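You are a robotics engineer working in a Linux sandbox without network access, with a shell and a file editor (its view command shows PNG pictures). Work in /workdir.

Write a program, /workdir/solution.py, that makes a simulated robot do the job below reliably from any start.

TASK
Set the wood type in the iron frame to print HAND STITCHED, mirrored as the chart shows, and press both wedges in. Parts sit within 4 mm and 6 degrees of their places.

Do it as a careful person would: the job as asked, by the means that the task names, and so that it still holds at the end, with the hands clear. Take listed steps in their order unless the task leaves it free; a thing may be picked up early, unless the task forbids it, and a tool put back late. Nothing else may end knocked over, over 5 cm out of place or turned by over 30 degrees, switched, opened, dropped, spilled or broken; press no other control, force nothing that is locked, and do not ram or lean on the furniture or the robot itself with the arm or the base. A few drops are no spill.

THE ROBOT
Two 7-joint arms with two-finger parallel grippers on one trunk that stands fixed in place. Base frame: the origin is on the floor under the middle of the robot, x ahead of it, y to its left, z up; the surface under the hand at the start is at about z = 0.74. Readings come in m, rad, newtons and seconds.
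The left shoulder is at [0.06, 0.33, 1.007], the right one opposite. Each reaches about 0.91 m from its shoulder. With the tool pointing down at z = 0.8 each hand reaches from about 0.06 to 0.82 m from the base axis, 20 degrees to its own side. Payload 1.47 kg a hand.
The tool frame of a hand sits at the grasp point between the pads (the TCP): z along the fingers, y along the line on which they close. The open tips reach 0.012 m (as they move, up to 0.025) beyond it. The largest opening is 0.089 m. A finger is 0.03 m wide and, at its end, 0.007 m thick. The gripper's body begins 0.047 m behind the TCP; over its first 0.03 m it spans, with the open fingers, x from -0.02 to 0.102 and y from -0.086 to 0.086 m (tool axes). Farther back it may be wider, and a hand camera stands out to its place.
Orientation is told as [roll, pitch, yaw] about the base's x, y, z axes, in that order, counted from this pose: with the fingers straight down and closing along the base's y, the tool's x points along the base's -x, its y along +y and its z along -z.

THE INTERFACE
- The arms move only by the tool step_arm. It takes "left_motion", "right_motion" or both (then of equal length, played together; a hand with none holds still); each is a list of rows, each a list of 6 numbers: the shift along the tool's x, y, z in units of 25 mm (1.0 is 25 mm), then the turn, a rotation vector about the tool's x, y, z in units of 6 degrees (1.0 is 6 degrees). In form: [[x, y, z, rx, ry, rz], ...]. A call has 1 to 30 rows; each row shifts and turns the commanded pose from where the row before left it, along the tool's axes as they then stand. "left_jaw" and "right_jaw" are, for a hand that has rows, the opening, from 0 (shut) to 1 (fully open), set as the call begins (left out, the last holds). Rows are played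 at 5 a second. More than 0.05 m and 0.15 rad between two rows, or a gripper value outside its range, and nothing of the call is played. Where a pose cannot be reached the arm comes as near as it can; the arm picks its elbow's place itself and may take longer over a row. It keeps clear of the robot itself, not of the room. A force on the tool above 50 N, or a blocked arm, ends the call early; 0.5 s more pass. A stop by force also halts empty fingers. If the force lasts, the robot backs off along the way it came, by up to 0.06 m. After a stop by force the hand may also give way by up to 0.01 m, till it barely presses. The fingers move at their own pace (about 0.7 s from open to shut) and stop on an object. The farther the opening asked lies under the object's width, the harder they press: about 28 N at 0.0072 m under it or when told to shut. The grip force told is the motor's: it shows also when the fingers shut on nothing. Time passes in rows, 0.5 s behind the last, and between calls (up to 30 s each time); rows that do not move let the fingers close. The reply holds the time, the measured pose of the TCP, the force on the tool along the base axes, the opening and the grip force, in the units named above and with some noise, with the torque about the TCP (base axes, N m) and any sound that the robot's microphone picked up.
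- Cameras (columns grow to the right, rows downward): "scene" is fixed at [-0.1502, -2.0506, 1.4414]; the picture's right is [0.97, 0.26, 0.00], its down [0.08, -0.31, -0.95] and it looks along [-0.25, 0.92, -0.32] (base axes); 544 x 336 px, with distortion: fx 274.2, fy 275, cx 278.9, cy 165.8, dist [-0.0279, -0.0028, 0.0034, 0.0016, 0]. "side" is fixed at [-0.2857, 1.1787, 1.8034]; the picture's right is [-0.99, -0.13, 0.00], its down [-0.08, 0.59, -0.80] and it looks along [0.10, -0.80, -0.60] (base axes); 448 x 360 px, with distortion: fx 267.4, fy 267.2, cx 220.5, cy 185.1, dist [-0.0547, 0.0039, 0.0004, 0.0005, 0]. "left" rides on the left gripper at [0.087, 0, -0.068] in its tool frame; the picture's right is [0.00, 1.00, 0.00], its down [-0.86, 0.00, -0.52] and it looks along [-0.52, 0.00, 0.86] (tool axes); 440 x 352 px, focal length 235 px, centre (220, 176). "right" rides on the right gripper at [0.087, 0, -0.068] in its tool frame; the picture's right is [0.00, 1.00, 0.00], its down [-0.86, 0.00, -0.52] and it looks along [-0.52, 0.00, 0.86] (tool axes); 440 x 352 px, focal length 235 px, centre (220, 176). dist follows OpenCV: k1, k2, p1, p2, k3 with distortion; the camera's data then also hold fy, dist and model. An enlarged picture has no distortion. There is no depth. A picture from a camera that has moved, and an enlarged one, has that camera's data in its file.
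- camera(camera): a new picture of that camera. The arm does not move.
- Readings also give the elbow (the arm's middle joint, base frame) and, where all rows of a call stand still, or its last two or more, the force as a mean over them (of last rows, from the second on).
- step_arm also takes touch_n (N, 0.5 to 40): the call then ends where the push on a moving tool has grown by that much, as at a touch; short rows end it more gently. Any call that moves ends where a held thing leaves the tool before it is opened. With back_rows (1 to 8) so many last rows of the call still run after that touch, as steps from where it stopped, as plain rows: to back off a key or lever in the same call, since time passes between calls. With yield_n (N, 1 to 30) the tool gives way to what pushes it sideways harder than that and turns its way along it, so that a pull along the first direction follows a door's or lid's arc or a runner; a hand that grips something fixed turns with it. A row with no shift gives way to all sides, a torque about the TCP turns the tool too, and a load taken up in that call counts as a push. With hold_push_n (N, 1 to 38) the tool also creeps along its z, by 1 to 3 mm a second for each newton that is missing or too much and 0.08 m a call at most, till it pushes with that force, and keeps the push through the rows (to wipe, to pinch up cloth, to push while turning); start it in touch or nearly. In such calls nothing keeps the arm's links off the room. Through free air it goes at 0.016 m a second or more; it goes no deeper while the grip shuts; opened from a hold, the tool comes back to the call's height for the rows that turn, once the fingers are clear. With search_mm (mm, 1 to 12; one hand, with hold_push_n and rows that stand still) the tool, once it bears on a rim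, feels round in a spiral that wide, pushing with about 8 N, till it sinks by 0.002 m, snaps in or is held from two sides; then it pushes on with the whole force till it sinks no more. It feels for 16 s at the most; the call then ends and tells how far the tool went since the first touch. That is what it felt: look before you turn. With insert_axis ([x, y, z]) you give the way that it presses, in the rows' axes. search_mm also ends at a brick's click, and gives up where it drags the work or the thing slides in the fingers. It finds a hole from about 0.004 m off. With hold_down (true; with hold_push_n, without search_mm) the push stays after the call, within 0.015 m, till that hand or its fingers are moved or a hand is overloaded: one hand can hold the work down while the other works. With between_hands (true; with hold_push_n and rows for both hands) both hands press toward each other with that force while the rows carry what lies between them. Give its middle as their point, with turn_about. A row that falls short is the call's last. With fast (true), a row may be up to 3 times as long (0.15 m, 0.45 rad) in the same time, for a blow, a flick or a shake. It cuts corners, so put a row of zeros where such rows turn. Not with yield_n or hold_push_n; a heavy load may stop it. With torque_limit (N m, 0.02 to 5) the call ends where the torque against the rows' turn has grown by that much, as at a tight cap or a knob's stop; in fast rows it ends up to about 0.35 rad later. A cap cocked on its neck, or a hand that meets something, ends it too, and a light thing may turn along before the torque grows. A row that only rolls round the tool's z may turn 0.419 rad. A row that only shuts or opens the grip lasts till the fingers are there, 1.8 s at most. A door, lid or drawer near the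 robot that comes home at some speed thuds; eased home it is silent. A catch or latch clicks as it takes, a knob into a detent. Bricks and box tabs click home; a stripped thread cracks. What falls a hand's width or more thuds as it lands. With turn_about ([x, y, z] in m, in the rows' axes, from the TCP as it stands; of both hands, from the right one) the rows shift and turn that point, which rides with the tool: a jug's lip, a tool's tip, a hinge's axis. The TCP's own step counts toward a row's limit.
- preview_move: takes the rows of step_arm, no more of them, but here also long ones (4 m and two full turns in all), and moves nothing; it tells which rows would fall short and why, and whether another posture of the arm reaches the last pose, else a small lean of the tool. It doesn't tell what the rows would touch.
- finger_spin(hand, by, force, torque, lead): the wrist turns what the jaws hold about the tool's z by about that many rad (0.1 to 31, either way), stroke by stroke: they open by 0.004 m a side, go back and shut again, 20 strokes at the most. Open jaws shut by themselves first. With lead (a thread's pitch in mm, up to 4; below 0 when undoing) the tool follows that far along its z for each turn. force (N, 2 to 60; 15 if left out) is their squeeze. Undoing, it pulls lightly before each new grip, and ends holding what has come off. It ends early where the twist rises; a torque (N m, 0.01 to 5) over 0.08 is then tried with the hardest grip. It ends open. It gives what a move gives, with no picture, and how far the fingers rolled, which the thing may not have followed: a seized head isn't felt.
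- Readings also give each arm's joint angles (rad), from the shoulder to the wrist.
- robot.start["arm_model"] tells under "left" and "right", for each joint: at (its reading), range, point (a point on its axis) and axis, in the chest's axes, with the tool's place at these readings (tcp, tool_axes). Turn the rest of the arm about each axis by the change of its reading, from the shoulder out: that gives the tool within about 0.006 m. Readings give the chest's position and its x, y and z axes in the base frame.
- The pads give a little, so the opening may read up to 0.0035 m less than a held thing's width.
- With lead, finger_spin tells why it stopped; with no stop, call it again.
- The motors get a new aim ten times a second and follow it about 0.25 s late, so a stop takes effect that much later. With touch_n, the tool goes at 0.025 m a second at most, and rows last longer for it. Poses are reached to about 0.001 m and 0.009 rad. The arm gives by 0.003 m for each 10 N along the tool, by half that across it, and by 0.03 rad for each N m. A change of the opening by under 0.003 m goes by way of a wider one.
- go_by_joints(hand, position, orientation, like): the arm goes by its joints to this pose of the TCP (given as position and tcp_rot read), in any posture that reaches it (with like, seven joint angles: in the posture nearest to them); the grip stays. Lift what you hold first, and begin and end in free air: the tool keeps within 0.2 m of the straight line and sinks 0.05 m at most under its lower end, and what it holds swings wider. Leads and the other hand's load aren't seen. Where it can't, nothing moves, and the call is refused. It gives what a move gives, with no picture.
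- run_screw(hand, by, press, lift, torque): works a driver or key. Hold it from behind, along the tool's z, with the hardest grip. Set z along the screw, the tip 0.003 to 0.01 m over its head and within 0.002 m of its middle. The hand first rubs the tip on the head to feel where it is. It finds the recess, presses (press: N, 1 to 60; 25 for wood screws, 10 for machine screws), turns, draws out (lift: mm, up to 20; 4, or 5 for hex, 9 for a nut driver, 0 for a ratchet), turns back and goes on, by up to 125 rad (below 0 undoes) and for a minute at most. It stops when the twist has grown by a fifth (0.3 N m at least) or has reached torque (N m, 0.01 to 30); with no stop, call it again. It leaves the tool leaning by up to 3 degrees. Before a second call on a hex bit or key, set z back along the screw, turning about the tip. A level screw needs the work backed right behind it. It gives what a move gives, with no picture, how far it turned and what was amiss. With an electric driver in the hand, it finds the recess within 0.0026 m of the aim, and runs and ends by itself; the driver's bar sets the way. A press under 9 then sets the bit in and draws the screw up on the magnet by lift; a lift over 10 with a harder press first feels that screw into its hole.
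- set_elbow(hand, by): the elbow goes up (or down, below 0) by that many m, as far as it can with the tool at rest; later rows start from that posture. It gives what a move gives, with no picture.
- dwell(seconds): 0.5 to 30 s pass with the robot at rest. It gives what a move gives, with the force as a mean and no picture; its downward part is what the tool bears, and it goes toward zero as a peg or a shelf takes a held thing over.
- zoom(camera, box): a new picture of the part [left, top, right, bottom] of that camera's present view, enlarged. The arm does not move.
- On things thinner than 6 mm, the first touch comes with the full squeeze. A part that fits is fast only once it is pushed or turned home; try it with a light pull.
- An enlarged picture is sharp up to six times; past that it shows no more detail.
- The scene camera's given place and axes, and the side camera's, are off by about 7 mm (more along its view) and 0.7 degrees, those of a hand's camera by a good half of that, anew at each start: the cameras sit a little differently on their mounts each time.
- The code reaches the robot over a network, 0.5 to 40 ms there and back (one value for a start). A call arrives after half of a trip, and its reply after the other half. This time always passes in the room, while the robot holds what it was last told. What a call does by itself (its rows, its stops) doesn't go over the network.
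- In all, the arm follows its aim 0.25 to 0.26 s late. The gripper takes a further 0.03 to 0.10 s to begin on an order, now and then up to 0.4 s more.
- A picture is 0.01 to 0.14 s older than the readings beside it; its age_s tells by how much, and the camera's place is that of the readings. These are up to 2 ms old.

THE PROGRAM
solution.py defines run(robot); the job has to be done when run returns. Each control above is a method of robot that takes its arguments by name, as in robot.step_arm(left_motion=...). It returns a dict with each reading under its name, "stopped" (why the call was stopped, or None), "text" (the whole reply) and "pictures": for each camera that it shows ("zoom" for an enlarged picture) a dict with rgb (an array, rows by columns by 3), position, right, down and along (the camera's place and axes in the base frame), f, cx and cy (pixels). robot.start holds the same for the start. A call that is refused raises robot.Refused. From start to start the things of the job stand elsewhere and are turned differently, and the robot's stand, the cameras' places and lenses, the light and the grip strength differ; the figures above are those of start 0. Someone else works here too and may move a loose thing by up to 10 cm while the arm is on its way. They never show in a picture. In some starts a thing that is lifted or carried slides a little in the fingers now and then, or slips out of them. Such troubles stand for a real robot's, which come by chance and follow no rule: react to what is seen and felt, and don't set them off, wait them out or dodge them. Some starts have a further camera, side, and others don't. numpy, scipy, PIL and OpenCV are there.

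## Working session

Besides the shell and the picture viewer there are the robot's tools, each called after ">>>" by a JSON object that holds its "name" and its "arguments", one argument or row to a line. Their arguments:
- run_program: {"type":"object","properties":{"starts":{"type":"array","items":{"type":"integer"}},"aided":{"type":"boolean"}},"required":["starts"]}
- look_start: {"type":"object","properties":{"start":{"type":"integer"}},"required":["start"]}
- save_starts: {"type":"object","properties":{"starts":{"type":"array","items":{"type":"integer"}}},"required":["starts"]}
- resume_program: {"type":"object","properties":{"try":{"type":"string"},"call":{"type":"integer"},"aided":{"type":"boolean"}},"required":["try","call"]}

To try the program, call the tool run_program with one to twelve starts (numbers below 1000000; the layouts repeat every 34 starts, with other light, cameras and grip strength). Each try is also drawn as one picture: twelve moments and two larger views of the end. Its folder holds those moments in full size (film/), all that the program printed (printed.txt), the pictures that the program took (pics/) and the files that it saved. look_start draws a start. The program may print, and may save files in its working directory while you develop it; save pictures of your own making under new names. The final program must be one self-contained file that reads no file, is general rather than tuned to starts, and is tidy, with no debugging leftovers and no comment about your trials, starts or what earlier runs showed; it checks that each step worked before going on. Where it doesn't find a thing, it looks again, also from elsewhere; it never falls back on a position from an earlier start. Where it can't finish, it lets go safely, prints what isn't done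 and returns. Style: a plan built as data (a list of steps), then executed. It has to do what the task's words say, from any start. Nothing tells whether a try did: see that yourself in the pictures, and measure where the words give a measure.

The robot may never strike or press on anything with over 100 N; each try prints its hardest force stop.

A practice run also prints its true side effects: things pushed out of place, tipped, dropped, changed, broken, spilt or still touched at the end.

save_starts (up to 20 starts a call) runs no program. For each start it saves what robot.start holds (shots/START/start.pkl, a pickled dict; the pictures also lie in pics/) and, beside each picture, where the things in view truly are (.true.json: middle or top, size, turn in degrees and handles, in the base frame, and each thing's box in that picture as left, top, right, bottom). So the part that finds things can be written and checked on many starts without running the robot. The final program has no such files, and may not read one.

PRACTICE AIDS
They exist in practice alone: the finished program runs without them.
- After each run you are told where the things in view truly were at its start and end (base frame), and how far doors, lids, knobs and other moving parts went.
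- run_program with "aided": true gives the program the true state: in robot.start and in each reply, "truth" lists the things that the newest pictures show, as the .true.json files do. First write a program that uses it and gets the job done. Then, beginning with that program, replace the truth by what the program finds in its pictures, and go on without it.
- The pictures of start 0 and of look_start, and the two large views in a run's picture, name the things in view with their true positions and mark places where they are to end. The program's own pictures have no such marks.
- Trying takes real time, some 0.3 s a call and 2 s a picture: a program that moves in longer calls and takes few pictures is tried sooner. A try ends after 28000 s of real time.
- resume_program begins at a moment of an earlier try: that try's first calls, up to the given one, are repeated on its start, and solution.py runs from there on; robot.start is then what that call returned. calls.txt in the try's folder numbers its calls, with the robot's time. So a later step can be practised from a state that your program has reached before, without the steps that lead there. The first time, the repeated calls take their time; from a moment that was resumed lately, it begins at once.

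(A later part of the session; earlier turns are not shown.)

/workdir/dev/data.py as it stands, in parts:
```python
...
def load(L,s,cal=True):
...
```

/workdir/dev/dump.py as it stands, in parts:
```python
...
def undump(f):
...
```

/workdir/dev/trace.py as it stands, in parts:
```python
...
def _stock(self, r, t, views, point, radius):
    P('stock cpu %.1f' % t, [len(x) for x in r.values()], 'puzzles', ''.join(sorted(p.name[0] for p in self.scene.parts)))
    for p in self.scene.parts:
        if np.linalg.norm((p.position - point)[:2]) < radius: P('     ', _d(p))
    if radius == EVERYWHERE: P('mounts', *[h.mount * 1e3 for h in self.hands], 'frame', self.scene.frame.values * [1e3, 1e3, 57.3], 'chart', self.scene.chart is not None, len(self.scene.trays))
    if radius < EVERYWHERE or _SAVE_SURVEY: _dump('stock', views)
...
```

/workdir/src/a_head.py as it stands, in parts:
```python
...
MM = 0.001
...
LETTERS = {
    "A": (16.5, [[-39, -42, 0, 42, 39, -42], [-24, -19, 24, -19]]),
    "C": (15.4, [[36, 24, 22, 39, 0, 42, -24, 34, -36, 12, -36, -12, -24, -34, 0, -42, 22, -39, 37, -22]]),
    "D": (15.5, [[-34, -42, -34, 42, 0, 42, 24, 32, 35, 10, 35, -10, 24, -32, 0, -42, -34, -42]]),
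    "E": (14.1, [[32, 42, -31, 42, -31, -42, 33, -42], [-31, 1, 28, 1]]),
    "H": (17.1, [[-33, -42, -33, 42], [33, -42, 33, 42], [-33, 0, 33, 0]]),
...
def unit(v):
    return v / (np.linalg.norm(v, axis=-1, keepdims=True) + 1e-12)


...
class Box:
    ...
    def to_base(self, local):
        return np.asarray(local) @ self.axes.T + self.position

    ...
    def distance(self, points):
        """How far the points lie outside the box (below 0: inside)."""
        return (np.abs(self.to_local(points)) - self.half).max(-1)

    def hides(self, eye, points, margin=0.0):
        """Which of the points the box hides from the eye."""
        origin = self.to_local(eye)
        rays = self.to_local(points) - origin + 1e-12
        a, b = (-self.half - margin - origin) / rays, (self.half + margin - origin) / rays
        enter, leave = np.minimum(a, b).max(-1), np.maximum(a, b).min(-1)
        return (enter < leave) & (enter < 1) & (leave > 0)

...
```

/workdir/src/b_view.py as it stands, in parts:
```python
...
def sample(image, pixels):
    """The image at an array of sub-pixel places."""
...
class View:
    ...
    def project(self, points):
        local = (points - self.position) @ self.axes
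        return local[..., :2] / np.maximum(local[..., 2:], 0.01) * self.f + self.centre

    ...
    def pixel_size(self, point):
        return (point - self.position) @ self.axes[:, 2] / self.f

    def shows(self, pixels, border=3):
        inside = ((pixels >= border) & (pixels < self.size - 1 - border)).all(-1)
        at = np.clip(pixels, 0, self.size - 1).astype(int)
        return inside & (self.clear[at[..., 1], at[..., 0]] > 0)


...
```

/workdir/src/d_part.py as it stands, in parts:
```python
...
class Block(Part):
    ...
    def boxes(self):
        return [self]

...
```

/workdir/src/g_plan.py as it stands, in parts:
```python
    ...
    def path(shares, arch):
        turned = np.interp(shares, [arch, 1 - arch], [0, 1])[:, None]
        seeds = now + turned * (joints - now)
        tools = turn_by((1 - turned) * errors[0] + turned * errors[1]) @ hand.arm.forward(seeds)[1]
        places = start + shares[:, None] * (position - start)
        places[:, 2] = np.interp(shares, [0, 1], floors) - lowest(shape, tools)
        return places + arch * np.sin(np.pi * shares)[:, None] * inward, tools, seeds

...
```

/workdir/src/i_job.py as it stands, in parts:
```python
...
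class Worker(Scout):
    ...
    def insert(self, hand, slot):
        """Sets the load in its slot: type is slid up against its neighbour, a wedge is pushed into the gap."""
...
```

```bash
cd /workdir; cat src/i_job.py; cat dev/trace.py dev/dump.py
```

```text
# ---------------------------------------------------------------- handling the parts

# The room that the hand wants round it; the second is for when nothing else will do.
MARGINS = (1.2 * MM, -1.5 * MM)
PRESS_FORCES = (12, 25)


class Worker(Scout):
    """Takes parts up, puts them down and sets them in the frame."""

    def __init__(self, robot):
        super().__init__(robot)
        self.settings = Counter()
        self.snapped, self.pressed = set(), set()

    def pick(self, part, move):
        """Takes the part as planned. Returns False, with empty fingers, where it lies otherwise than was thought."""
        hand, grip, opening, joints = move.hold
        expected, just_seen = copy.copy(part), part.just_seen
        self.hover(hand, part.to_base(move.offset), part.axes @ grip.turn, joints, opening)
        seen = self.confirm(part, [hand.view(2, part.position)])
        part.just_seen = False
        if not seen and not just_seen:
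            raise Setback(f"{part.name} is not where it was", part.position, ROUND_ABOUT)
        if (part.name != expected.name or np.linalg.norm(part.position - expected.position) > 4 * MM
                or angle_between(part.axes, expected.axes) > 0.15):
            return False
        place, tool = part.to_base(move.offset), part.axes @ grip.turn
        stopped = (hand.glide(place + way_out(tool) * 0.03, tool, touch_n=6)
                   or hand.glide(place, tool, pace=0.005, touch_n=5))
        if stopped and np.linalg.norm(hand.pose[0] - place) > 2.5 * MM:
            self.scene.misses.append((place, tool))
            raise Setback(f"the fingers did not get round {part.name}", part.position)
        hand.rest(3, 0.0)
        if abs(hand.opening - grip.width) > (3 * MM if part.sure else 7 * MM):
            reason = f"the fingers stopped {hand.opening / MM:.0f} mm apart, which does not fit {part.name}"
            hand.rest(3, max(opening, hand.opening + 5 * MM))
            self.scene.misses.append((place, tool))
            part.lead = 0.0
            raise Setback(reason, part.position)
        self.scene.parts.remove(part)
        hand.grip = grip
        hand.note_held(part)
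        return True

    def carry(self, hand, move):
        """Brings the load over the move's end and sees how it sits in the fingers there."""
        self.hover(hand, *hand.pose_for(move.end.position, move.end.axes), move.joints)
        return hand.look_at_load()

    def way_for_load(self, hand, stances):
        return best_transfer(hand.held, [present_hold(hand)], stances, self.scene, -0.5 * MM)

    def release(self, hand, end):
        """Lets go of the load, which is to rest like end, draws back and sees that it does."""
        part = hand.load.at(np.r_[hand.held.position[:2], end.position[2]], end.axes)
        part.just_seen = False
        hand.rest(3, hand.grip.width + RELEASE_GAP)
        hand.load = None
        position, tool = hand.pose
        hand.glide(position + way_out(tool) * HOVER, pace=0.012)
        view = hand.view(2, part.position)
        try:
            if self.scene.frame.covers(part.position, 0):
                self.sight_frame([view], part)
        finally:
            self.scene.parts.append(part)
        if not self.confirm(part, [view]):
            raise Setback(f"{part.name} does not rest as it was put", part.position)

    def lower(self, hand, move, insist=False):
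        """Puts the load down in the open. Unless it is to insist, it keeps the load where that lands too high."""
        place, tool = hand.pose_for(move.end.position, move.end.axes)
        if not hand.glide(place + 0.02 * Z, tool, touch_n=6):
            hand.glide(place - 2 * MM * Z, tool, pace=0.003, touch_n=3.5)
        if hand.pose[0][2] - place[2] > 6 * MM and not insist:
            self.scene.misses.append((place, tool))
            raise Setback(f"{hand.load.name} met something on its way down", move.end.position)
        self.release(hand, move.end)

    def put_away(self, hand):
        """Puts the load down in the open, as it is held now."""
        self.rise(hand)
        hand.look_at_load()
        held, goal = hand.held, self.scene.frame.position
        move = self.way_for_load(hand, open_stances(held, [hand], self.scene, goal))
        if move is None:
            spots, _ = open_spots(held, [hand], self.scene, goal, None)
            spot = spots[0] if len(spots) else np.r_[held.position[:2], TABLE_Z]
            end = held.at(spot + Z * (np.abs(held.axes[2]) @ held.half), held.axes)
            move = Transfer(0, present_hold(hand), None, end, hand.reading("joint angles"), False)
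        self.carry(hand, move)
        self.lower(hand, move, insist=True)

    def aim(self, hand, slot, left, up):
        """The tool pose that has the load so far to the left of its place and so far above it."""
        frame = self.scene.frame
        axes = min(frame.axes @ slot.turns, key=lambda axes: angle_between(axes, hand.held.axes))
        return hand.pose_for(frame.to_base(slot.place + [-left, 0, up]), axes)

    def enter(self, hand, slot, left):
        """Brings the load straight down into the channel, so far to the left of its place."""
        def height():
            return hand.pose[0][2] - self.aim(hand, slot, left, 0)[0][2]

        def go(up, **options):
            return hand.glide(*self.aim(hand, slot, left, up), **options)

        over_rim = CHANNEL_DEPTH + 2.5 * MM
        for attempt in range(5):
            if height() > over_rim + 5 * MM:
                go(TYPE_HEIGHT + 5 * MM, touch_n=6)
            go(over_rim, pace=0.004, touch_n=5)
            self.sight_frame([hand.look_at_load()], hand.held)
            if height() > over_rim + 5 * MM:
                left += MM
                continue
            for _ in range(3):
                miss = self.scene.frame.to_local(hand.held.position)[1] - slot.place[1]
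                if abs(miss) > 0.35 * MM:
                    go(over_rim, touch_n=5)
            go(MM, pace=0.0015, touch_n=7)
            if attempt and height() > 6.5 * MM:
                hand.rest(2, hold_push_n=5, search_mm=2.5)
                self.sight_frame([hand.view(2, hand.held.position)], hand.held)
            if height() < 5.5 * MM:
                return
        self.scene.misses.append(hand.pose)
        raise Setback(f"{slot} does not go in", self.scene.frame.to_base(slot.place))

    def insert(self, hand, slot):
        """Sets the load in its slot: type is slid up against its neighbour, a wedge is pushed into the gap."""
        self.settings[slot] += 1
        self.snapped.discard(slot)
        self.pressed.discard(slot)
        hand.heard_snap = False
        if slot.name == "wedge":
            self.enter(hand, slot, 0)
            hand.glide(*self.aim(hand, slot, 0, -5 * MM), pace=MM, touch_n=9)
        else:
            lags = [before.place[0] - self.scene.frame.to_local(part.position)[0]
                    for before, part in zip(SLOTS[slot.row], self.scene.row(slot.row))]
            self.enter(hand, slot, max([0] + lags[-1:]) + 3.5 * MM)
            frame = self.scene.frame
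            way = (slot.place - frame.to_local(hand.held.position)) * [1, 0, 1] + [0.5 * MM, 0, MM]
            hand.glide(hand.pose[0] + frame.axes @ way, pace=MM, touch_n=6)
        axes = self.aim(hand, slot, 0, 0)[1] @ hand.load.axes
        self.release(hand, hand.load.at(self.scene.frame.to_base(slot.place), axes))
        if hand.heard_snap:
            self.snapped.add(slot)

    def transfer(self, part, move, slot=None):
        """Carries out one pick and place, if the part still lies and then sits in the fingers as it must for that."""
        hand, end = move.hold.hand, move.end
        if not self.pick(part, move):
            return
        view = self.carry(hand, move)
        if move.final:
            self.sight_frame([view], hand.held)
        stance = (slot_stance(slot, self.scene.frame) if move.final
                  else Stance(end.position[None], end.axes[None], np.zeros(1), False))
        if not self.way_for_load(hand, [stance]):
            self.put_away(hand)
        elif move.final:
            self.insert(hand, slot)
        else:
            self.lower(hand, move)

    def move_aside(self, parts, margins=MARGINS):
        """Moves the first of the parts that can be taken into the open. Returns whether there was one."""
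        scene = self.scene
        for margin, part in itertools.product(margins, parts):
            if margin > 0 and is_buried(part, scene):
                continue
            holds = holds_for(part, self.hands, scene, scene.boxes(but=part), margin)
            stances = open_stances(part, self.hands, scene, scene.frame.position, but=part)
            move = best_transfer(part, holds, stances, scene, MARGINS[0])
            if move:
                self.transfer(part, move)
                return True
        return False

    def push_down(self, slot, force):
        """Presses on the wedge's knob with the shut fingertips, and notes whether that is all that can be done."""
        wedge = self.scene.row(slot.row)[slot.index]
        knob = wedge.position * [1, 1, 0] + Z * (self.scene.frame.position[2] - CHANNEL_DEPTH + 2 * WEDGE_HALF[2])
        headings, tilts = grid(HEADINGS, np.radians([0, 15, 30])).T
        tools = spin(Z, headings) @ spin(Y, -tilts) @ TOOL_DOWN
        places = knob - tools[:, :, 2] * finger_reach(0) + tools[:, :, 0] * (0.012 * np.sign(tilts))[:, None]
        options = []
        for hand in self.hands:
            joints, costs = postures(hand.arm, places, tools, self.scene)
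            costs += 10 * tilts + 0.15 * np.abs(joints - hand.reading("joint angles")).max(1)
            options += zip(costs, itertools.repeat(hand), places, tools, joints)
        cost, hand, place, tool, joints = min(options, key=lambda option: option[0])
        if not np.isfinite(cost):
            raise Setback("the wedge is out of reach")
        self.hover(hand, place, tool, joints, 2 * MM)
        hand.heard_snap = slot in self.snapped
        hand.glide(place + 0.012 * Z, tool, opening=0.0, touch_n=6)
        hand.glide(place - (3 * MM + force * 0.4 * MM) * Z, tool, pace=0.0015, touch_n=force)
        self.rise(hand)
        if hand.heard_snap:
            self.snapped.add(slot)
        if hand.heard_snap or (force == PRESS_FORCES[-1] and self.settings[slot] > 2):
            self.pressed.add(slot)


# ---------------------------------------------------------------- the job

Step = namedtuple("Step", "title action tries")


class Job(Worker):
    """The steps of the job. Each does the next thing that it needs, and returns True once nothing is left to do."""

    def __init__(self, robot):
        super().__init__(robot)
        self.refused = robot.Refused
        self.doubts = []

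    def look_over(self):
        self.survey()
        return True

    def read_unclear(self):
        unclear = [part for part in self.scene.parts if not part.sure and not part.just_seen]
        if unclear:
            self.explore(unclear[0].position, CLOSE_BY)
            unclear[0].just_seen = True
        return not unclear

    def seek(self, name):
        """Tries the next thing that may bring a missing piece to light."""
        if not self.read_unclear():
            return
        if self.move_aside([part for part in self.scene.loose() if not part.sure and part.name not in SPARES]):
            return
        puzzles = self.puzzles[Wedge if name == "wedge" else Block]
        if puzzles:
            self.explore(puzzles.pop(0), CLOSE_BY)
        else:
            self.survey()

    def clear_frame(self):
        strays = sorted(self.scene.strays(), key=lambda part: -part.position[2])
        if strays and not self.move_aside(strays):
            raise Setback("what lies in the frame cannot be taken", strays[0].position)
        return not strays

    def fill(self, slot):
        """Sets the row up to this slot."""
        scene = self.scene
        if not self.clear_frame():
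            return False
        count = len(scene.row(slot.row))
        if count > slot.index:
            return True
        slot = SLOTS[slot.row][count]
        parts = [part for part in scene.loose() if part.name == slot.name and part.sure]
        if not parts:
            self.seek(slot.name)
            return False
        for margin in MARGINS:
            plans = [(plan_transfers(part, slot, self.hands, scene, margin), part)
                     for part in parts if margin < 0 or not is_buried(part, scene)]
            plans = [(moves, part) for moves, part in plans if moves]
            if plans:
                moves, part = min(plans, key=lambda plan: sum(move.cost for move in plan[0]))
                self.transfer(part, moves[0], slot)
                return False
            around = [other for other in scene.loose() if other is not parts[0] and other.name not in SPARES
                      and other.distance(parts[0].corners()).min() < 0.03]
            if self.move_aside(sorted(around, key=lambda other: other.distance(parts[0].position)), [margin]):
                return False
        raise Setback(f"there is no way to take {slot.name}", parts[0].position)

    def press(self, slot):
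        """Presses the row's wedge home; one that does not snap in is taken out to be set afresh, up to twice."""
        if not self.fill(slot):
            return False
        for force in PRESS_FORCES:
            if slot not in self.pressed:
                self.push_down(slot, force)
        if slot in self.pressed:
            return True
        self.move_aside(self.scene.row(slot.row)[-1:])
        return False

    def check(self):
        """Looks at the forme from all sides; what is amiss is put right before the next look."""
        rows = SLOTS.values()
        if not (all(self.fill(row[-2]) for row in rows) and all(self.press(row[-1]) for row in rows)):
            return False
        self.explore(self.scene.frame.position, 0.1)
        return not self.scene.strays() and all(len(self.scene.row(row)) == len(SLOTS[row]) for row in SLOTS)

    def tidy_up(self):
        """Puts down what is still held, and looks again where something went wrong."""
        for hand in self.hands:
            if hand.load:
                self.put_away(hand)
        while self.doubts:
            self.look_again(*self.doubts.pop())

    def perform(self, step):
        for _ in range(step.tries):
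            try:
                self.tidy_up()
                if step.action(self):
                    return True
            except (Setback, self.refused) as trouble:
                print(f"While trying to {step.title}: {trouble}")
                if getattr(trouble, "place", None) is not None:
                    self.doubts.append((trouble.place, trouble.radius))
        return False

    def withdraw(self):
        """Lets go of what is still held, where it stands safely, and takes both hands clear."""
        self.doubts.clear()
        for hand in self.hands:
            if hand.load:
                hand.glide(hand.pose[0] * [1, 1, 0] + TABLE_Z * Z, pace=0.005, touch_n=4)
                hand.rest(3, hand.grip.width + RELEASE_GAP)
                hand.load = None
            self.park(hand)
        return True


def make_plan():
    plan = [Step("look over the bench", Job.look_over, 3),
            Step("read the unclear pieces", Job.read_unclear, 12),
            Step("clear the frame", Job.clear_frame, 25)]
    for *type_slots, _ in SLOTS.values():
        plan += [Step(f"set {slot}", functools.partial(Job.fill, slot=slot), 25) for slot in type_slots]
    for *_, slot in SLOTS.values():
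        plan += [Step(f"set {slot}", functools.partial(Job.fill, slot=slot), 25),
                 Step(f"press {slot}", functools.partial(Job.press, slot=slot), 12)]
    return plan + [Step("check the forme", Job.check, 25)]


def run(robot):
    job, plan = Job(robot), make_plan()
    for _ in range(3):
        undone = list(itertools.dropwhile(job.perform, plan))
        if not undone:
            break
    job.perform(Step("take the hands clear", Job.withdraw, 3))
    titles = [step.title for step in undone] + [f"make {slot} snap in" for slot in job.pressed - job.snapped]
    for title in titles:
        print("Not done:", title)
    if not titles:
        print("The type is set and both wedges are pressed in.")


# ======================= DEV TRACE =======================
_setbacks = [0]; _MAX_SETBACKS = 12
import os, pickle, time as _time, traceback, collections, resource
np.set_printoptions(precision=2, suppress=True, linewidth=200)
_log = None; _job = None; _depth = [0]; _recent = collections.deque(maxlen=5); _dumps = [0]; _calls=[0]; _truth={}
def _now(): return max(h.reply['time'] for h in _job.hands) if _job else 0
def P(*a): print('%6.1f #%d' % (_now(), _calls[0]), '  ' * _depth[0], *a, file=_log, flush=True)
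def _d(p):
    if isinstance(p, Part):
        up = np.abs(p.axes[2]).argmax()
        return '<%s %s%s t%.0f %s yaw%.0f cr%.2f ld%.0f>' % (p.name, '+-'[int(p.axes[2, up] < 0)], 'xyz'[up], np.degrees(np.arccos(min(1, abs(p.axes[2, up])))),
            np.round(p.position * 1e3, 1), np.degrees(np.arctan2(p.axes[1, up - 2], p.axes[0, up - 2])), p.credit, p.lead)
    if isinstance(p, Transfer):
        return '{%s c%.1f w%.0f tiltB%.0f %s %s}' % (p.hold.hand.name, p.cost, p.hold.grip.width * 1e3, np.degrees(tilt_of(p.end.axes @ p.hold.grip.turn)), 'FINAL' if p.final else 'stage', np.round(p.end.position * 1e3))
    if isinstance(p, Hand): return p.name
    if isinstance(p, View): return 'view'
    if isinstance(p, (list, tuple)): return '[' + ' '.join(_d(x) for x in p[:4]) + ('..%d' % len(p) if len(p) > 4 else '') + ']'
    if isinstance(p, np.ndarray): return str(np.round(p * 1e3, 1)) if p.ndim == 1 else 'arr'
    if isinstance(p, float): return '%.4f' % p
    return str(p)
def _box(b): return b and dict(vars(b), cls=type(b).__name__)
def _dump(tag, views=None):
    sc = _job.scene; _dumps[0] += 1
    if _dumps[0] > 40: return
    vs = [dict(png=cv2.imencode('.jpg', v.rgb, [1, 97])[1], f=v.f, centre=v.centre, told=v.told, mount=v.mount.copy(), opening=v.opening, wood=v.wood) for v in (views or _recent)]
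    name = 'd%02d_%s.pkl' % (_dumps[0], tag)
    pickle.dump(dict(views=vs, frame=sc.frame and sc.frame.values, trays=[_box(t) for t in sc.trays], chart=_box(sc.chart), parts=[_box(p) for p in sc.parts], misses=sc.misses,
                     hands=[dict(pose=h.pose, load=_box(h.load), grip=h.grip and tuple(h.grip), mount=h.mount, wood=h.wood, joints=h.reading('joint angles')) for h in _job.hands]), open(name, 'wb'))
    P('dumped', name)
def _wrap(cls, name, before=True, after=None):
    f = getattr(cls, name)
    def g(self, *a, **k):
        if before: P(name, *map(_d, a))
        _depth[0] += 1; t = _time.process_time()
        try: r = f(self, *a, **k)
        except Setback as e:
            if not hasattr(e, 'seen'): e.seen = 1; _setbacks[0] += 1; P('SETBACK', e); _dump('setback')
            raise
        finally: _depth[0] -= 1
        if after: after(self, r, _time.process_time() - t, *a, **k)
        return r
    setattr(cls, name, g)
def _stock(self, r, t, views, point, radius):
    P('stock cpu %.1f' % t, [len(x) for x in r.values()], 'puzzles', ''.join(sorted(p.name[0] for p in self.scene.parts)))
    for p in self.scene.parts:
        if np.linalg.norm((p.position - point)[:2]) < radius: P('     ', _d(p))
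    if radius == EVERYWHERE: P('mounts', *[h.mount * 1e3 for h in self.hands], 'frame', self.scene.frame.values * [1e3, 1e3, 57.3], 'chart', self.scene.chart is not None, len(self.scene.trays))
    if radius < EVERYWHERE or _SAVE_SURVEY: _dump('stock', views)
_SAVE_SURVEY = True
for _n in ('survey', 'explore', 'park'): _wrap(Scout, _n, before=_n != 'park')
_wrap(Scout, 'fly', False)
_wrap(Scout, 'take_stock', False, _stock)
for _n in ('transfer', 'insert', 'lower', 'put_away', 'release', 'enter'): _wrap(Worker, _n)
_wrap(Worker, 'pick', False, lambda s, r, t, part, move: P('picked', r, 'opening %.1f' % (move.hold.hand.opening * 1e3), 'F', move.hold.hand.reading('wrist_force')))
_wrap(Worker, 'push_down', True, lambda s, r, t, w, f: P('pressed', w in s.pressed, 'snapped', w in s.snapped))
for _n in ('seek',): _wrap(Job, _n)
_confirm = Scout.confirm
def _c(self, part, views, *a):
    old = copy.copy(part); r = _confirm(self, part, views, *a)
    if old.name and (len(views) == 1 or not r): P('confirm', r, _d(part), 'moved', _d(part.position - old.position), '%.1f deg' % np.degrees(angle_between(part.axes, old.axes)),
        'local', _d(self.scene.frame.to_local(part.position)) if self.scene.frame.covers(part.position, 0) else '', _err(part))
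    return r
Scout.confirm = _c
_ff = fit_frame
def fit_frame(frame, *a, **k):
    new, share = _ff(frame, *a, **k); P('frame', np.r_[frame.to_local(new.position)[:2] * 1e3, np.degrees(new.values[2] - frame.values[2])], 'share %.2f' % share); return new, share
_fh = fit_held
def _true(p):
    key = {'sprig': 'sprig block', 'wedge': 'brass wedge'}.get(p.name, 'letter %s block' % p.name.lower())
    c = [t for t in _truth.get('now', []) if t['name'] == key]
    return min(c, key=lambda t: np.linalg.norm(p.position - t['centre']), default=None)
def _err(p):
    t = _true(p)
    return '' if t is None else 'ERR %s tilt %.0f/%.0f' % (_d(p.position - t['centre']), np.degrees(np.arccos(np.clip(p.axes[2, 2], -1, 1))), t['tilt'])
def _vd(v): return dict(png=cv2.imencode('.jpg', v.rgb, [1, 98])[1], f=v.f, centre=v.centre, told=v.told, mount=v.mount.copy(), opening=v.opening, wood=v.wood)
def fit_held(part, view, tool):
    r = _fh(part, view, tool)
    P('held', r and 'sh %s turn %.0f cr %.2f' % (_d((r.position - part.position) @ tool), np.degrees(turn_between(part.axes, r.axes) @ tool)[1], r.credit), _err(r or part))
    if _truth:
        with open('held.pkl', 'ab') as f: pickle.dump(dict(view=_vd(view), part=_box(part), tool=tool, fit=_box(r), truth=_true(part), t=_now(), frame=_job.scene.frame.values, all=_truth['now']), f)
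    return r
_pt = plan_transfers
def plan_transfers(part, slot, hands, scene, margin):
    t = _time.process_time(); r = _pt(part, slot, hands, scene, margin); P('plan', _d(part), 'm%.1f' % (margin * 1e3), *map(_d, r), 'cpu %.1f' % (_time.process_time() - t)); return r
_view = Hand.view
def _v(self, *a):
    p0 = self.pose; v = _view(self, *a); _recent.append(v); p1 = self.pose
    print('%.1f view' % _now(), self.name, _d(p1[0] - p0[0]), '%.1f' % (1e3 * angle_between(p0[1], p1[1])), file=_track, flush=True)
    return v
_track = open('track.txt', 'w')
_swing = Hand.swing
def _sw(self, position, tool):
    self._cmd = position.copy(), tool.copy(); _swing(self, position, tool)
Hand.swing = _sw
Hand.view = _v
_play = Hand.play
def _p(self, rows, opening=None, **o):
    r = _play(self, rows, opening, **o)
    c, A = getattr(self, '_cmd', self.pose)
    for row in np.asarray(rows): c, A = c + A @ row[:3] * ROW_SHIFT, A @ turn_by(row[3:] * ROW_TURN)
    print('%.1f play' % _now(), self.name, len(rows), 'load' if self.load else 'free', 'STOP' if r else 'ok', _d(self.pose[0] - c), _d(turn_between(A, self.pose[1])), list(o), self.reading('joint angles'), file=_track, flush=True)
    self._cmd = self.pose if r else (c, A)
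    extra = [l[:150] for l in self.reply['text'].split('\n') if l.startswith('heard') or 'fell short' in l or 'short' in l]
    if r or extra or (o.keys() & {'touch_n', 'search_mm'} and (self.load or self.opening < 0.003) and _job.scene.frame.covers(self.pose[0], 0.02)):
        at = _d(_job.scene.frame.to_local(self.held.position)) if self.load else _d(self.pose[0])
        P('  move', len(rows), {k: v for k, v in o.items()}, at, 'F', self.reading('wrist_force'), (r or '')[:75], *extra)
    return r
Hand.play = _p
_perform = Job.perform
def _pf(self, step):
    P('STEP', step.title); r = _perform(self, step)
    if not r: P('STEP FAILED')
    return r
Job.perform = _pf
_init = Job.__init__
def _i(self, robot):
    global _job
    _init(self, robot); _job = self
    pickle.dump({k: robot.start[k] for k in ('arm_model', 'chest position')}, open('arm.pkl', 'wb'))
Job.__init__ = _i
class _Counting:
    def __init__(s, r): s.r = r; s.start = r.start; s.Refused = r.Refused
    def __getattr__(s, n):
        f = getattr(s.r, n)
        def g(**k):
            _calls[0] += 1
            if _setbacks[0] > _MAX_SETBACKS or _now() > 2000 or os.path.exists('/workdir/STOP'): raise RuntimeError('dev abort')
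            try:
                r = f(**k)
                if n == 'camera' and 'truth' in r: _truth['now'] = r['truth']
                return r
            except s.Refused as e: P('REFUSED', n, str(e)[:200]); raise
        return g
_run = run
def run(robot):
    global _log
    _log = open('log.txt', 'w'); t = _time.time()
    try: _run(_Counting(robot))
    except Exception as e: P(traceback.format_exc()); _dump('crash'); print('CRASH', repr(e))
    P('END real %.0f cpu %.0f mem %.0f' % (_time.time() - t, _time.process_time(), resource.getrusage(0).ru_maxrss / 1e3))
import sys; sys.path.insert(0,'/workdir/dev')
from data import *
import re
L=lib(); globals().update(L)
def unbox(d):
    if not d: return None
    d=dict(d); c=L[d.pop('cls')]; b=c.__new__(c); vars(b).update(d); return b
class R_: pass
def undump(f):
    f=glob.glob(f)[0]
    D=pickle.load(open(f,'rb')); s=int(re.search(r'start(\d+)',f).group(1))
    sc=Scene(); sc.frame=None if D['frame'] is None else Frame(*D['frame']); sc.trays=[unbox(t) for t in D['trays']]; sc.chart=unbox(D['chart']); sc.parts=[unbox(p) for p in D['parts']]; sc.misses=D['misses']
    views=[]
    for v in D['views']:
        w=View.__new__(View); w.rgb=cv2.imdecode(v['png'],1); w.f=v['f']; w.centre=v['centre']; w.size=np.array(w.rgb.shape[1::-1]); w.told=v['told']; w.mount=v['mount']; w.opening=v['opening']; w.wood=v['wood']; w.refresh(); views.append(w)
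    r=R_(); r.start=pickle.load(open(f'/workdir/shots/{s%34}/start.pkl','rb')); r.Refused=KeyError
    if os.path.exists(os.path.dirname(f)+'/arm.pkl'): r.start.update(pickle.load(open(os.path.dirname(f)+'/arm.pkl','rb')))
    job=Job(r); job.scene=sc
    for h,d in zip(job.hands,D['hands']):
        h.mount[:]=d['mount']; h.wood=d['wood']; h.load=unbox(d['load']); h.grip=d['grip'] and Grip(*d['grip']); h.reply=dict(r.start)
        h.reply[h.name+'_position']=d['pose'][0]-h.mount[6:]; h.reply[h.name+'_tcp_rot']=Rotation.from_matrix(d['pose'][1]@TOOL_DOWN).as_euler('xyz'); h.reply[h.name+'_joint angles']=d['joints']
        if h.load: h.reply[h.name+'_grip_width']=h.grip.width
    return job,sc,views
def D(p):
    up=np.abs(p.axes[2]).argmax()
    return '<%s %s%s t%.0f %s cr%.2f ld%.0f>'%(p.name,'+-'[int(p.axes[2,up]<0)],'xyz'[up],np.degrees(np.arccos(min(1,abs(p.axes[2,up])))),np.round(p.position*1e3,1),p.credit,p.lead)
def show(views,out='v/a.png',parts=(),cols=3,w=660):
    ims=[]
    for v in views:
        im=v.rgb[:,:,::-1].copy()
        for p in parts:
            pts,_=p.edges(v)
            for q in v.project(p.to_base(pts*p.half)): cv2.circle(im,tuple(np.round(q).astype(int).tolist()),1,(0,255,0),-1)
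        ims.append(cv2.resize(im,(w,w*4//5),interpolation=cv2.INTER_AREA))
    cv2.imwrite('/workdir/'+out,mont(ims,cols))
```

```bash
cd /workdir; ls -la /tmp/red.pkl; cat > dev/t_red3.py <<'E'
import sys,time; sys.path.insert(0,'/workdir/dev')
from dump import *
from scipy.optimize import minimize
acc=pickle.load(open('/tmp/red.pkl','rb'))
def tpl(n,sx,sy,ox,oy,th,blur=1.0):
    g=np.zeros((128,128),np.float32)
    yy,xx=np.mgrid[0:128,0:128]; X_=(xx-63.5)*.5; Y_=-(yy-63.5)*.5
    d=np.full((128,128),99.)
    for st in LETTERS[n][1]:
        st=np.reshape(st,(-1,2))/100*[sx,sy]+[ox,oy]
        for a,b in zip(st[:-1],st[1:]):
            v=b-a; t=np.clip(((X_-a[0])*v[0]+(Y_-a[1])*v[1])/(v@v),0,1)
            d=np.minimum(d,np.hypot(X_-a[0]-t*v[0],Y_-a[1]-t*v[1]))
    return cv2.GaussianBlur(np.clip((th/2-d)/.5+.5,0,1).astype(np.float32),(0,0),blur)
for n in LETTERS:
    a=acc[n,1]; m=a[0]/(a[1]+1e-6); h,w=m.shape; s=(slice(64-h//2,64+h//2),slice(64-w//2,64+w//2))
    def f(p):
        t=tpl(n,*p[:5])[s]; return ((t*p[5]-m)**2).sum()*.25
    r=minimize(f,[8.3,9,0,6,1.4,.9],method='Powell',options=dict(xtol=1e-2,ftol=1e-3))
    print(n,a[2],np.round(r.x,2),'res %.2f of %.1f'%(r.fun,(m**2).sum()*.25))
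a=acc['sprig',1]; m=a[0]/(a[1]+1e-6); h,w=m.shape
yy,xx=np.mgrid[0:h,0:w]; mm=m*(m>.3); print('sprig',a[2],m.max(),'centre',((xx*mm).sum()/mm.sum()-(w-1)/2)*.5,-((yy*mm).sum()/mm.sum()-(h-1)/2)*.5,'r',np.sqrt((m>m.max()/2).sum()*.25/np.pi))
E
python dev/t_red3.py
```

```text
-rw-r--r-- 1 agent agent 663625 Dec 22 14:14 /tmp/red.pkl
A 14 [ 7.58  9.08 -0.23  6.22  1.32  0.84] res 0.21 of 11.1
C 15 [ 7.86  8.65 -0.29  5.67  0.83  1.01] res 0.47 of 6.4
D 35 [ 8.29  8.33 -0.13  5.71  1.32  0.91] res 0.78 of 14.9
E 7 [ 7.05  8.39 -0.51  5.76  1.39  0.92] res 0.81 of 15.5
H 31 [ 8.16  7.71 -0.14  5.84  1.41  0.92] res 0.38 of 13.9
I 12 [ 8.3   7.57 -0.24  5.85  1.42  0.89] res 0.03 of 4.8
K 16 [ 7.28  7.58 -0.23  5.63  1.28  0.83] res 0.36 of 9.4
L 20 [ 4.8   8.22 -1.01  5.62  1.49  0.74] res 0.27 of 5.5
N 16 [ 8.1   8.6  -0.21  5.84  1.21  0.9 ] res 0.39 of 13.4
R 20 [ 8.08  8.36 -0.07  5.86  1.61  0.72] res 0.71 of 13.5
S 14 [ 8.64  8.54 -0.11  5.56  0.69  1.23] res 0.58 of 8.1
T 32 [ 5.35  7.86 -0.23  5.8   1.52  0.79] res 0.17 of 6.8
sprig 15 0.9996471606021412 centre 0.03777897084435011 5.313438312288803 r 3.9593890809759644
```

```bash
cd /workdir; cat > dev/t_red4.py <<'E'
import sys,time; sys.path.insert(0,'/workdir/dev')
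from dump import *
best={}
for f in sorted(glob.glob('runs/01[679]*/d*_stock.pkl')):
    job,sc,views=undump(f)
    for p in sc.parts:
        if p.name=='wedge' or p.lead<20 : continue
        near=[b for b in sc.boxes(but=p) if b.distance(p.position)<.05]
        mid=p.to_base(-Y*p.half)
        a=np.arange(-12,12,.2)*MM
        pts=p.to_base(-Y*p.half+a[:,None]*X-a[:,None,None]*Z)
        for v in views:
            facing=unit(v.position-mid)@p.axes@-Y
            if facing<.3: continue
            px=v.project(pts); sh=v.shows(px)
            for b in near: sh&=~b.hides(v.position,pts,0)
            if sh[:70].mean()<.97: continue
            g=v.pixel_size(mid)/facing
            best.setdefault(p.name,[]).append((g,f,sample(v.rgb,px)))
rows=[]
for n in best:
    b=sorted(best[n],key=lambda x:x[0]); o=[]; fs=set()
    for x in b:
        if x[1][:18] not in fs: fs.add(x[1][:18]); o.append(x)
    print(n,['%.2f'%(x[0]*1e3) for x in o[:4]])
    rows.append(np.vstack([x[2][:,:,::-1] for x in (o*4)[:4]]))
cv2.imwrite('v/a.png',np.hstack(rows))
E
python dev/t_red4.py
```

```text
D ['0.35', '0.37', '0.39', '0.39']
H ['0.34', '0.34', '0.35', '0.36']
N ['0.36', '0.41', '0.42', '0.54']
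S ['0.29', '0.35', '0.38', '0.42']
T ['0.37', '0.39', '0.39', '0.40']
C ['0.40', '0.44', '0.51', '0.51']
sprig ['0.30', '0.38', '0.38', '0.39']
I ['0.31', '0.34', '0.39', '0.47']
R ['0.33', '0.37', '0.38', '0.54']
L ['0.33', '0.35', '0.39', '0.39']
A ['0.42', '0.44', '0.44', '0.50']
E ['0.36', '0.37', '0.39', '0.42']
K ['0.29', '0.35', '0.42', '0.46']
```

View /workdir/v/a.png

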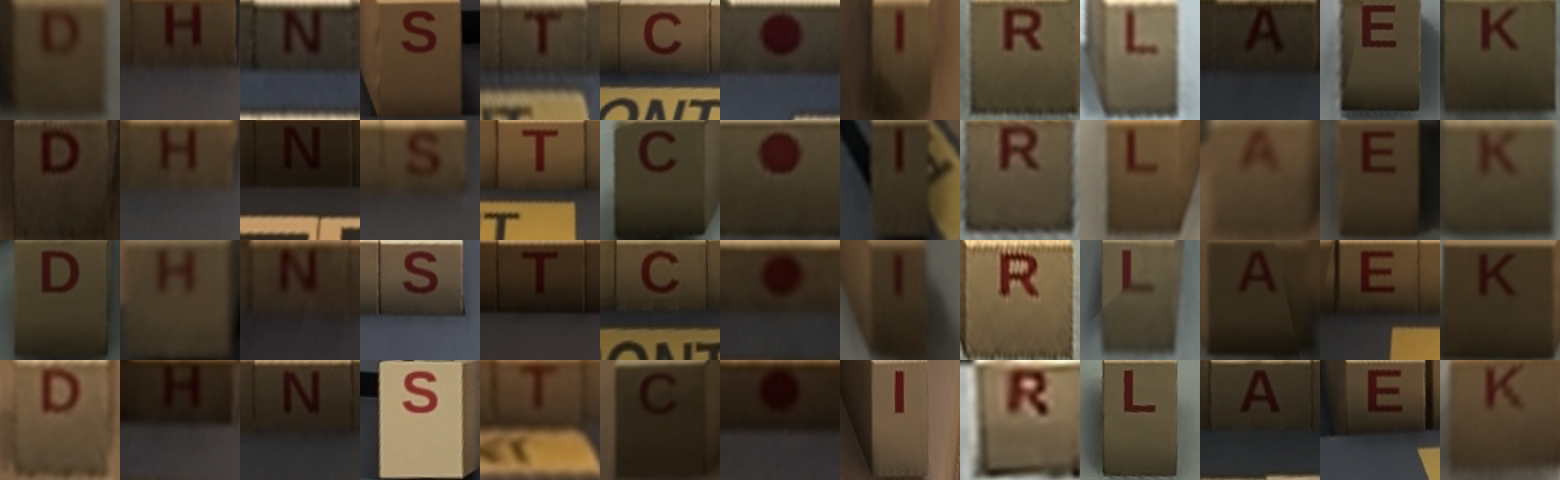

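```bash
cd /workdir; cat src/e_gwedge.py | sed -n 1,60p; cat src/e_find.py; cat dev/t_plan.py dev/t_stock.py dev/ed.py
```

```text
# ---------------------------------------------------------------- the wedges

def ring(radius, z):
    angles = np.linspace(0, 2 * np.pi, 16, endpoint=False)
    return np.c_[radius * np.cos(angles), radius * np.sin(angles), np.full(16, z)]


WEDGE_HALF = np.array([8, 12, 17]) * MM
# The corners of a wedge's body, which tapers to its foot, and of its knob, counted from the middle of the whole.
WEDGE_BODY = np.r_[grid([-5, 5], [-10, 10], [-17]), grid([-7.8, 7.8], [-12, 12], [-11, 1])] * MM
WEDGE_KNOB = np.r_[ring(7.3, 6.7), ring(7.5, 15.2), ring(6.4, 17)] * MM
# Every way that a wedge can lie, in steps of about fifteen degrees.
WEDGE_TURNS = Rotation.from_euler("ZYZ", [
    (yaw, tilt, roll) for tilt in range(0, 121, 15) for roll in range(0, 180, 15)
    for yaw in np.linspace(0, 360, int(24 * np.sin(np.radians(tilt))) + 1, endpoint=False)], degrees=True).as_matrix()


class Wedge(Part):
    """A brass wedge; z runs from its foot to its knob, y along its long side."""

    name = "wedge"
    sure = True
    lead = 0.0

    def __init__(self, position, axes):
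        super().__init__(position, axes, WEDGE_HALF)

    @property
    def credit(self):
        """Outlines alone bear a wedge out a little less well than edges and marks do a block."""
        return self.support + 0.06

    def points(self):
        shares = np.linspace(0, 1, 5)[:, None, None, None]
        between = shares * WEDGE_BODY[:, None] + (1 - shares) * WEDGE_BODY
        return self.to_base(np.r_[between.reshape(-1, 3), WEDGE_KNOB])

    def boxes(self):
        return [box_between(self, np.array(low) * MM, np.array(high) * MM)
                for low, high in (([-8, -12, -15], [8, 12, 1]), ([-7, -7, 1], [7, 7, 17]))]

    def edges(self, view):
        """Points on the outlines of the body and the knob, as shares of the half sizes, and their directions."""
        outlines = []
        for corners in (WEDGE_BODY, WEDGE_KNOB):
            pixels = view.project(self.to_base(corners)).astype(np.float32)
            order = cv2.convexHull(pixels, returnPoints=False)[:, 0]
            runs = np.roll(corners[order], -1, 0) - corners[order]
            marks = np.r_[0, np.cumsum(np.linalg.norm(runs, axis=1))]
            steps = np.arange(0.0009, marks[-1], 0.0018)
            side = np.searchsorted(marks, steps) - 1
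            tangents = unit(runs[side])
            outlines.append((corners[order][side] + tangents * (steps - marks[side])[:, None], tangents, pixels[order]))
        front, (points, tangents, _) = outlines[::-1] if self.to_local(view.position)[2] > 0 else outlines
        shown = np.array([cv2.pointPolygonTest(front[2], tuple(pixel), True) < -2
                          for pixel in view.project(self.to_base(points))])
        return np.r_[front[0], points[shown]] / self.half, np.r_[front[1], tangents[shown]]

    def read(self, views, others, trust=0.0):
        return self
# ---------------------------------------------------------------- finding the type

PART_LEVEL = 0.762
# One rotation for each way that a box's three axes can lie, in steps of about four degrees.
RODRIGUES = grid(*[np.linspace(-0.42, 0.42, 25)] * 3)
RODRIGUES = RODRIGUES[np.abs(RODRIGUES).sum(1) < 1.03]
BOX_TURNS = Rotation.from_quat(np.c_[RODRIGUES, np.ones(len(RODRIGUES))]).as_matrix().astype(np.float32)


class Lines:
    """The short straight edges in a view that have wood on one side and that no known thing explains."""

    def __init__(self, view):
        self.view = view
        tone = (np.sqrt(view.rgb[..., 0], dtype=np.float32) * 15.9).astype(np.uint8)
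        found = cv2.createLineSegmentDetector(quant=1.2).detect(tone)[0]
        self.ends = np.zeros((0, 2, 2)) if found is None else found.reshape(-1, 2, 2).astype(float)
        self.marks = self.ends[:, :1] + np.diff(self.ends, axis=1) * np.linspace(0.1, 0.9, 5)[:, None]
        rays = view.rays(self.ends)
        self.normals = unit(np.cross(rays[:, 0], rays[:, 1]))
        self.places = view.on_level(self.marks, PART_LEVEL)
        run = self.ends[:, 1] - self.ends[:, 0]
        self.lengths = np.linalg.norm(run, axis=1) * view.pixel_size(self.places[:, 2])
        across = unit(run)[:, None, ::-1] * [1, -1]
        sides = np.array([log_colour(sample(view.rgb, self.marks + s * across).mean(1)) for s in (-4, -2, 2, 4)])
        step, ramp = np.linalg.norm([sides[1] - sides[2], sides[0] - sides[3]], axis=2)
        beside = sides[1:3] - view.wood
        self.live = ((self.lengths > 4.5 * MM) & (self.lengths < 66 * MM) & view.shows(self.marks).all(1)
                     & (step > 0.08) & (step > 0.66 * ramp) & Bench.kinds(beside)[0].any(0) & ~is_brass(beside).any(0))

    def distances(self, point):
        """How near the point each line passes, as the view sees them."""
        return np.linalg.norm(self.marks - self.view.project(point), axis=2).min(1) * self.view.pixel_size(point)

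    def explain(self, corners):
        """Drops the lines within the outline of these corners."""
        outline = cv2.convexHull(self.view.project(corners).astype(np.float32))
        for i in np.flatnonzero(self.live):
            self.live[i] = any(cv2.pointPolygonTest(outline, tuple(p), False) < 0 for p in self.marks[i, ::2])


def likely_turns(normals, weights, count):
    """The box orientations whose axes explain most of the lines, given as normals of their planes."""
    misses = np.abs(BOX_TURNS.transpose(2, 0, 1) @ normals.T.astype(np.float32))
    votes = np.sqrt(np.maximum(1 - (misses / 0.06) ** 2, 0) @ weights).sum(0)
    turns = []
    for level in [True] + [False] * count:
        turn = BOX_TURNS[(votes * (BOX_TURNS[:, 2, 2] > 0.9999) if level else votes).argmax()].astype(float)
        if not level:
            votes[np.abs(BOX_TURNS.transpose(0, 2, 1) @ turn).max(2).min(1) > 0.98] = 0
        for scale in (0.04, 0.025, 0.02):
            axes = turn.T[np.abs(normals @ turn).argmin(1)]
            miss, slopes = (axes * normals).sum(1), np.cross(axes, normals) * (Z if level else 1)
            weighted = slopes.T * weights / (1 + (miss / scale) ** 2) ** 2
            turn = turn_by(-np.linalg.solve(weighted @ slopes + 1e-4 * np.eye(3), weighted @ miss)) @ turn
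        turns.append(turn)
    return turns


def likely_boxes(line_sets, point, axes):
    """For each shape of block, the place near the point where most lines lie on its edges, with its vote."""
    reach = 60
    plane = grid(*[np.arange(-reach, reach + 1) * MM] * 2).astype(np.float32)
    votes = np.zeros((12, 2 * reach + 1, 2 * reach + 1), np.float32)
    for lines in line_sets:
        near = lines.live & (lines.distances(point) < 45 * MM)
        eye = (lines.view.position - point) @ axes
        normals, lengths = lines.normals[near] @ axes, lines.lengths[near]
        for a in range(3):
            mine = np.abs(normals[:, a]) < 0.015 + 0.3 * MM / lengths
            middles = (lines.places[near][mine, 2] - point) @ axes
            flat = normals[mine][:, [a - 2, a - 1]].astype(np.float32)
            gaps = plane @ flat.T - (normals[mine] * eye).sum(1) + normals[mine, a] * middles[:, a]
            layer = np.minimum(np.maximum(1 - (gaps / (1.3 * MM)) ** 2, 0) @ lengths[mine], 0.026)
            for e in range(4 * a, 4 * a + 4):
                if (BOX_EDGES[e, 1:] @ eye).max() > 0.012:
                    votes[e] += layer.reshape(votes.shape[1:])
    found = []
    for long_axis, width in itertools.product(range(3), (6, 8, 10, 29)):
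        half = np.where(np.arange(3) == long_axis, width, 12)
        span = np.minimum(half + 8, reach - half)
        total = 0
        for a in range(3):
            layer = 0
            for e in range(4 * a, 4 * a + 4):
                at = reach + ((BOX_EDGES[e, 1] + BOX_EDGES[e, 2]) * half).astype(int)
                layer = layer + votes[(e, *(slice(at[k] - span[k], at[k] + span[k] + 1) for k in (a - 2, a - 1)))]
            total = total + np.expand_dims(layer.T if a == 1 else layer, a)
        rise = sum(np.ix_(*[np.arange(-n, n + 1) * up for n, up in zip(span, axes[2])]))
        foot = point[2] + (rise - np.abs(axes[2]) @ half) * MM - TABLE_Z
        total *= (foot > -3 * MM) * np.where(foot < 0.02, 1, 0.8)
        offset = np.array(np.unravel_index(total.argmax(), total.shape)) - span
        found.append((total.max(), Block(point + axes @ offset * MM, axes, half * MM)))
    return found


def block_near(line_sets, point, others):
    """The block that fits the views best near the point, or None."""
    line_sets = [lines for lines in line_sets if lines.view.shows(lines.view.project(point))]
    if len(line_sets) < 2:
        return None
    normals = np.concatenate([lines.normals[lines.live] for lines in line_sets])
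    weights = np.concatenate([(np.minimum(lines.lengths, 0.024) / (1 + (lines.distances(point) / 0.018) ** 4))
                              [lines.live] for lines in line_sets])
    keep = weights > 0.7 * MM
    guesses = [guess for axes in likely_turns(normals[keep], weights[keep], 3)
               for guess in likely_boxes(line_sets, point, axes)]
    guesses.sort(key=lambda guess: -guess[0])
    views = [lines.view for lines in line_sets]
    near = [box for box in others if box.distance(point) < 0.07]
    resting = (block for _, block in guesses if rests(block, near, 3.5 * MM))
    blocks = [fit_part(block, views, (1.5 * MM, MM), near, stretch=MM) for block in itertools.islice(resting, 5)]
    blocks = sorted((block for block in blocks if block.support > 0.35), key=lambda block: -block.support)
    blocks = [fit_part(block.read(views, near), views, (1.2 * MM, 0.8 * MM), near) for block in blocks[:3]]
    blocks = [block for block in blocks if is_plausible(block.read(views, near), near)]
    return max(blocks, key=lambda block: block.credit, default=None)


def find_blocks(views, scene, wanted):
    """Adds the blocks that the views show within the wanted area. Returns the places where edges fit no block."""
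    line_sets = [Lines(view) for view in views]
    for lines in line_sets:
        lines.live &= wanted(lines.places[:, 2])
        for corners in [scene.frame.label()] + [part.corners(1.5 * MM) for part in scene.parts]:
            lines.explain(corners)
    cells = grid(Bench.XS, Bench.YS, [PART_LEVEL])
    barred = np.zeros(len(cells), bool)
    puzzles = []
    while len(puzzles) < 45:
        places = np.concatenate([lines.places[lines.live] for lines in line_sets])
        weights = np.concatenate([np.minimum(lines.lengths[lines.live], 0.024) for lines in line_sets])
        density = np.histogram2d(*places[..., :2].reshape(-1, 2).T, weights=np.repeat(weights, 5) / 5,
                                 bins=[np.append(s, s[-1] + Bench.CELL) for s in (Bench.XS, Bench.YS)])[0]
        density = cv2.GaussianBlur(density, (0, 0), 4).ravel() * 100 * ~barred
        if density.max() < 0.05:
            break
        point = cells[density.argmax()]
        barred |= np.linalg.norm(cells - point, axis=1) < 0.012
        block = block_near(line_sets, point, scene.boxes())
        if block and block.credit > CREDIBLE:
            scene.parts.append(block.level())
            for lines in line_sets:
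                lines.explain(block.corners(1.5 * MM))
        else:
            puzzles.append(point)
    return puzzles


import sys,time; sys.path.insert(0,'dev')
from data import *
L=lib(); globals().update(L)
def scene_of(s):
    fv,tr,ch,ps=pickle.load(open(f'data/{s}.scene','rb'))
    sc=Scene(); sc.frame=Frame(*fv); sc.trays=[Box(*t) for t in tr]; sc.chart=ch and Box(*ch)
    for b,n,lead in ps:
        p=Wedge(*b[:2]) if n=='wedge' else Block(*b)
        p.name=n; p.lead=lead; sc.parts.append(p)
    return sc
class R: pass
def desc(p,sc):
    up=np.abs(p.axes[2]).argmax()
    return '%s up=%s%s tilt %.0f at %s'%(p.name,'+-'[int(p.axes[2,up]<0)],'xyz'[up],np.degrees(np.arccos(min(1,abs(p.axes[2,up])))),np.round(p.position*1e3))
def mv(m):
    t=m.end.axes@m.hold.grip.turn
    return '%s c%.1f w%.0f tiltB%.0f'%(m.hold.hand.name[0],m.cost,m.hold.grip.width*1e3,np.degrees(tilt_of(t)))
if __name__=='__main__':
  for s in [int(a) for a in sys.argv[1:]] or STARTS:
    sc=scene_of(s); r=R(); r.start=pickle.load(open(f'shots/{s}/start.pkl','rb'))
    hands=[Hand(r,n) for n in('left','right')]
    t0=time.time(); n=0
    print('== start',s,'frame',sc.frame.values,'strays',[desc(p,sc) for p in sc.strays()])
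    def aside(p):
        holds=holds_for(p,hands,sc,sc.boxes(but=p),1.2*MM) or holds_for(p,hands,sc,sc.boxes(but=p),-1.5*MM)
        m=best_transfer(p,holds,open_stances(p,hands,sc,sc.frame.position,but=p),sc,1.2*MM)
        print('   aside',desc(p,sc),len(holds),m and mv(m))
        if m: p.position,p.axes=m.end.position,m.end.axes
    for p in sorted(sc.strays(),key=lambda p:-p.position[2]): aside(p); n+=1
    slots=[x for row in SLOTS for x in SLOTS[row][:-1]]+[SLOTS[row][-1] for row in SLOTS]
    for slot in slots:
        t=time.time()
        c=[p for p in sc.loose() if p.name==slot.name]
        plans=[(plan_transfers(p,slot,hands,sc,1.2*MM),p) for p in c]
        plans=[(sum(m.cost for m in pl),pl,p) for pl,p in plans if pl]
        if not plans:
            print('  NO PLAN',slot,[(desc(p,sc),is_buried(p,sc),len(holds_for(p,hands,sc,sc.boxes(but=p),1.2*MM))) for p in c],'%.1fs'%(time.time()-t))
            if not c: c=[Block([0,0,0],np.eye(3),size_of(slot.name)/2)]; c[0].name=slot.name; sc.parts+=c
            g=slot_stance(slot,sc.frame); c[0].position,c[0].axes=g.positions[0],g.axes[0]
            continue
        _,pl,p=min(plans,key=lambda x:x[0]); n+=len(pl)
        if len(pl)>1 or pl[0].cost>8 or is_buried(p,sc): print('  ',desc(p,sc),'buried'*int(is_buried(p,sc)),'|',' ; '.join(mv(m) for m in pl),'%.1fs'%(time.time()-t))
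        p.position,p.axes=pl[-1].end.position,pl[-1].end.axes
    print('  transfers',n,'cpu %.0f'%(time.time()-t0))
import sys,time; sys.path.insert(0,'/workdir/dev')
from dump import *
for f in sys.argv[1:]:
    job,sc,views=undump(f); s=int(re.search(r'start(\d+)',f).group(1)); t=time.time(); sc.parts=[]
    if s==110: sc.frame=sc.frame.both_ways()[1]
    W=lambda p:(sc.chart is None or sc.chart.distance(p)>0)&(abs(p[...,1])<.6)
    pz=find_blocks(views,sc,W); pw=find_wedges(views,sc,W)
    miss=[(x['name'],x['centre']) for x in things(s%34) if ('block' in x['name'] or 'wedge' in x['name']) and min(np.linalg.norm(p.position-x['centre']) for p in sc.parts)>.004]
    print(s,''.join(sorted(p.name[0] for p in sc.parts)),'unsure',[D(p) for p in sc.parts if not p.sure],'mincr %.2f'%min(p.credit for p in sc.parts),len(pz),'%.0f s'%(time.time()-t),'MISS',miss,[[i for i,p in enumerate(pz) if np.linalg.norm(p-m[1])<.03] for m in miss],flush=True)
def sub(f,a,b):
    f='/workdir/'+f; s=open(f).read(); assert s.count(a)==1,(f,a,s.count(a)); open(f,'w').write(s.replace(a,b))
def between(f,a,b,new):
    f='/workdir/'+f; s=open(f).read(); assert s.count(a)==1,(f,a,s.count(a)); i=s.index(a); j=s.index(b,i+1) if b else len(s); open(f,'w').write(s[:i]+new+s[j:])
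```

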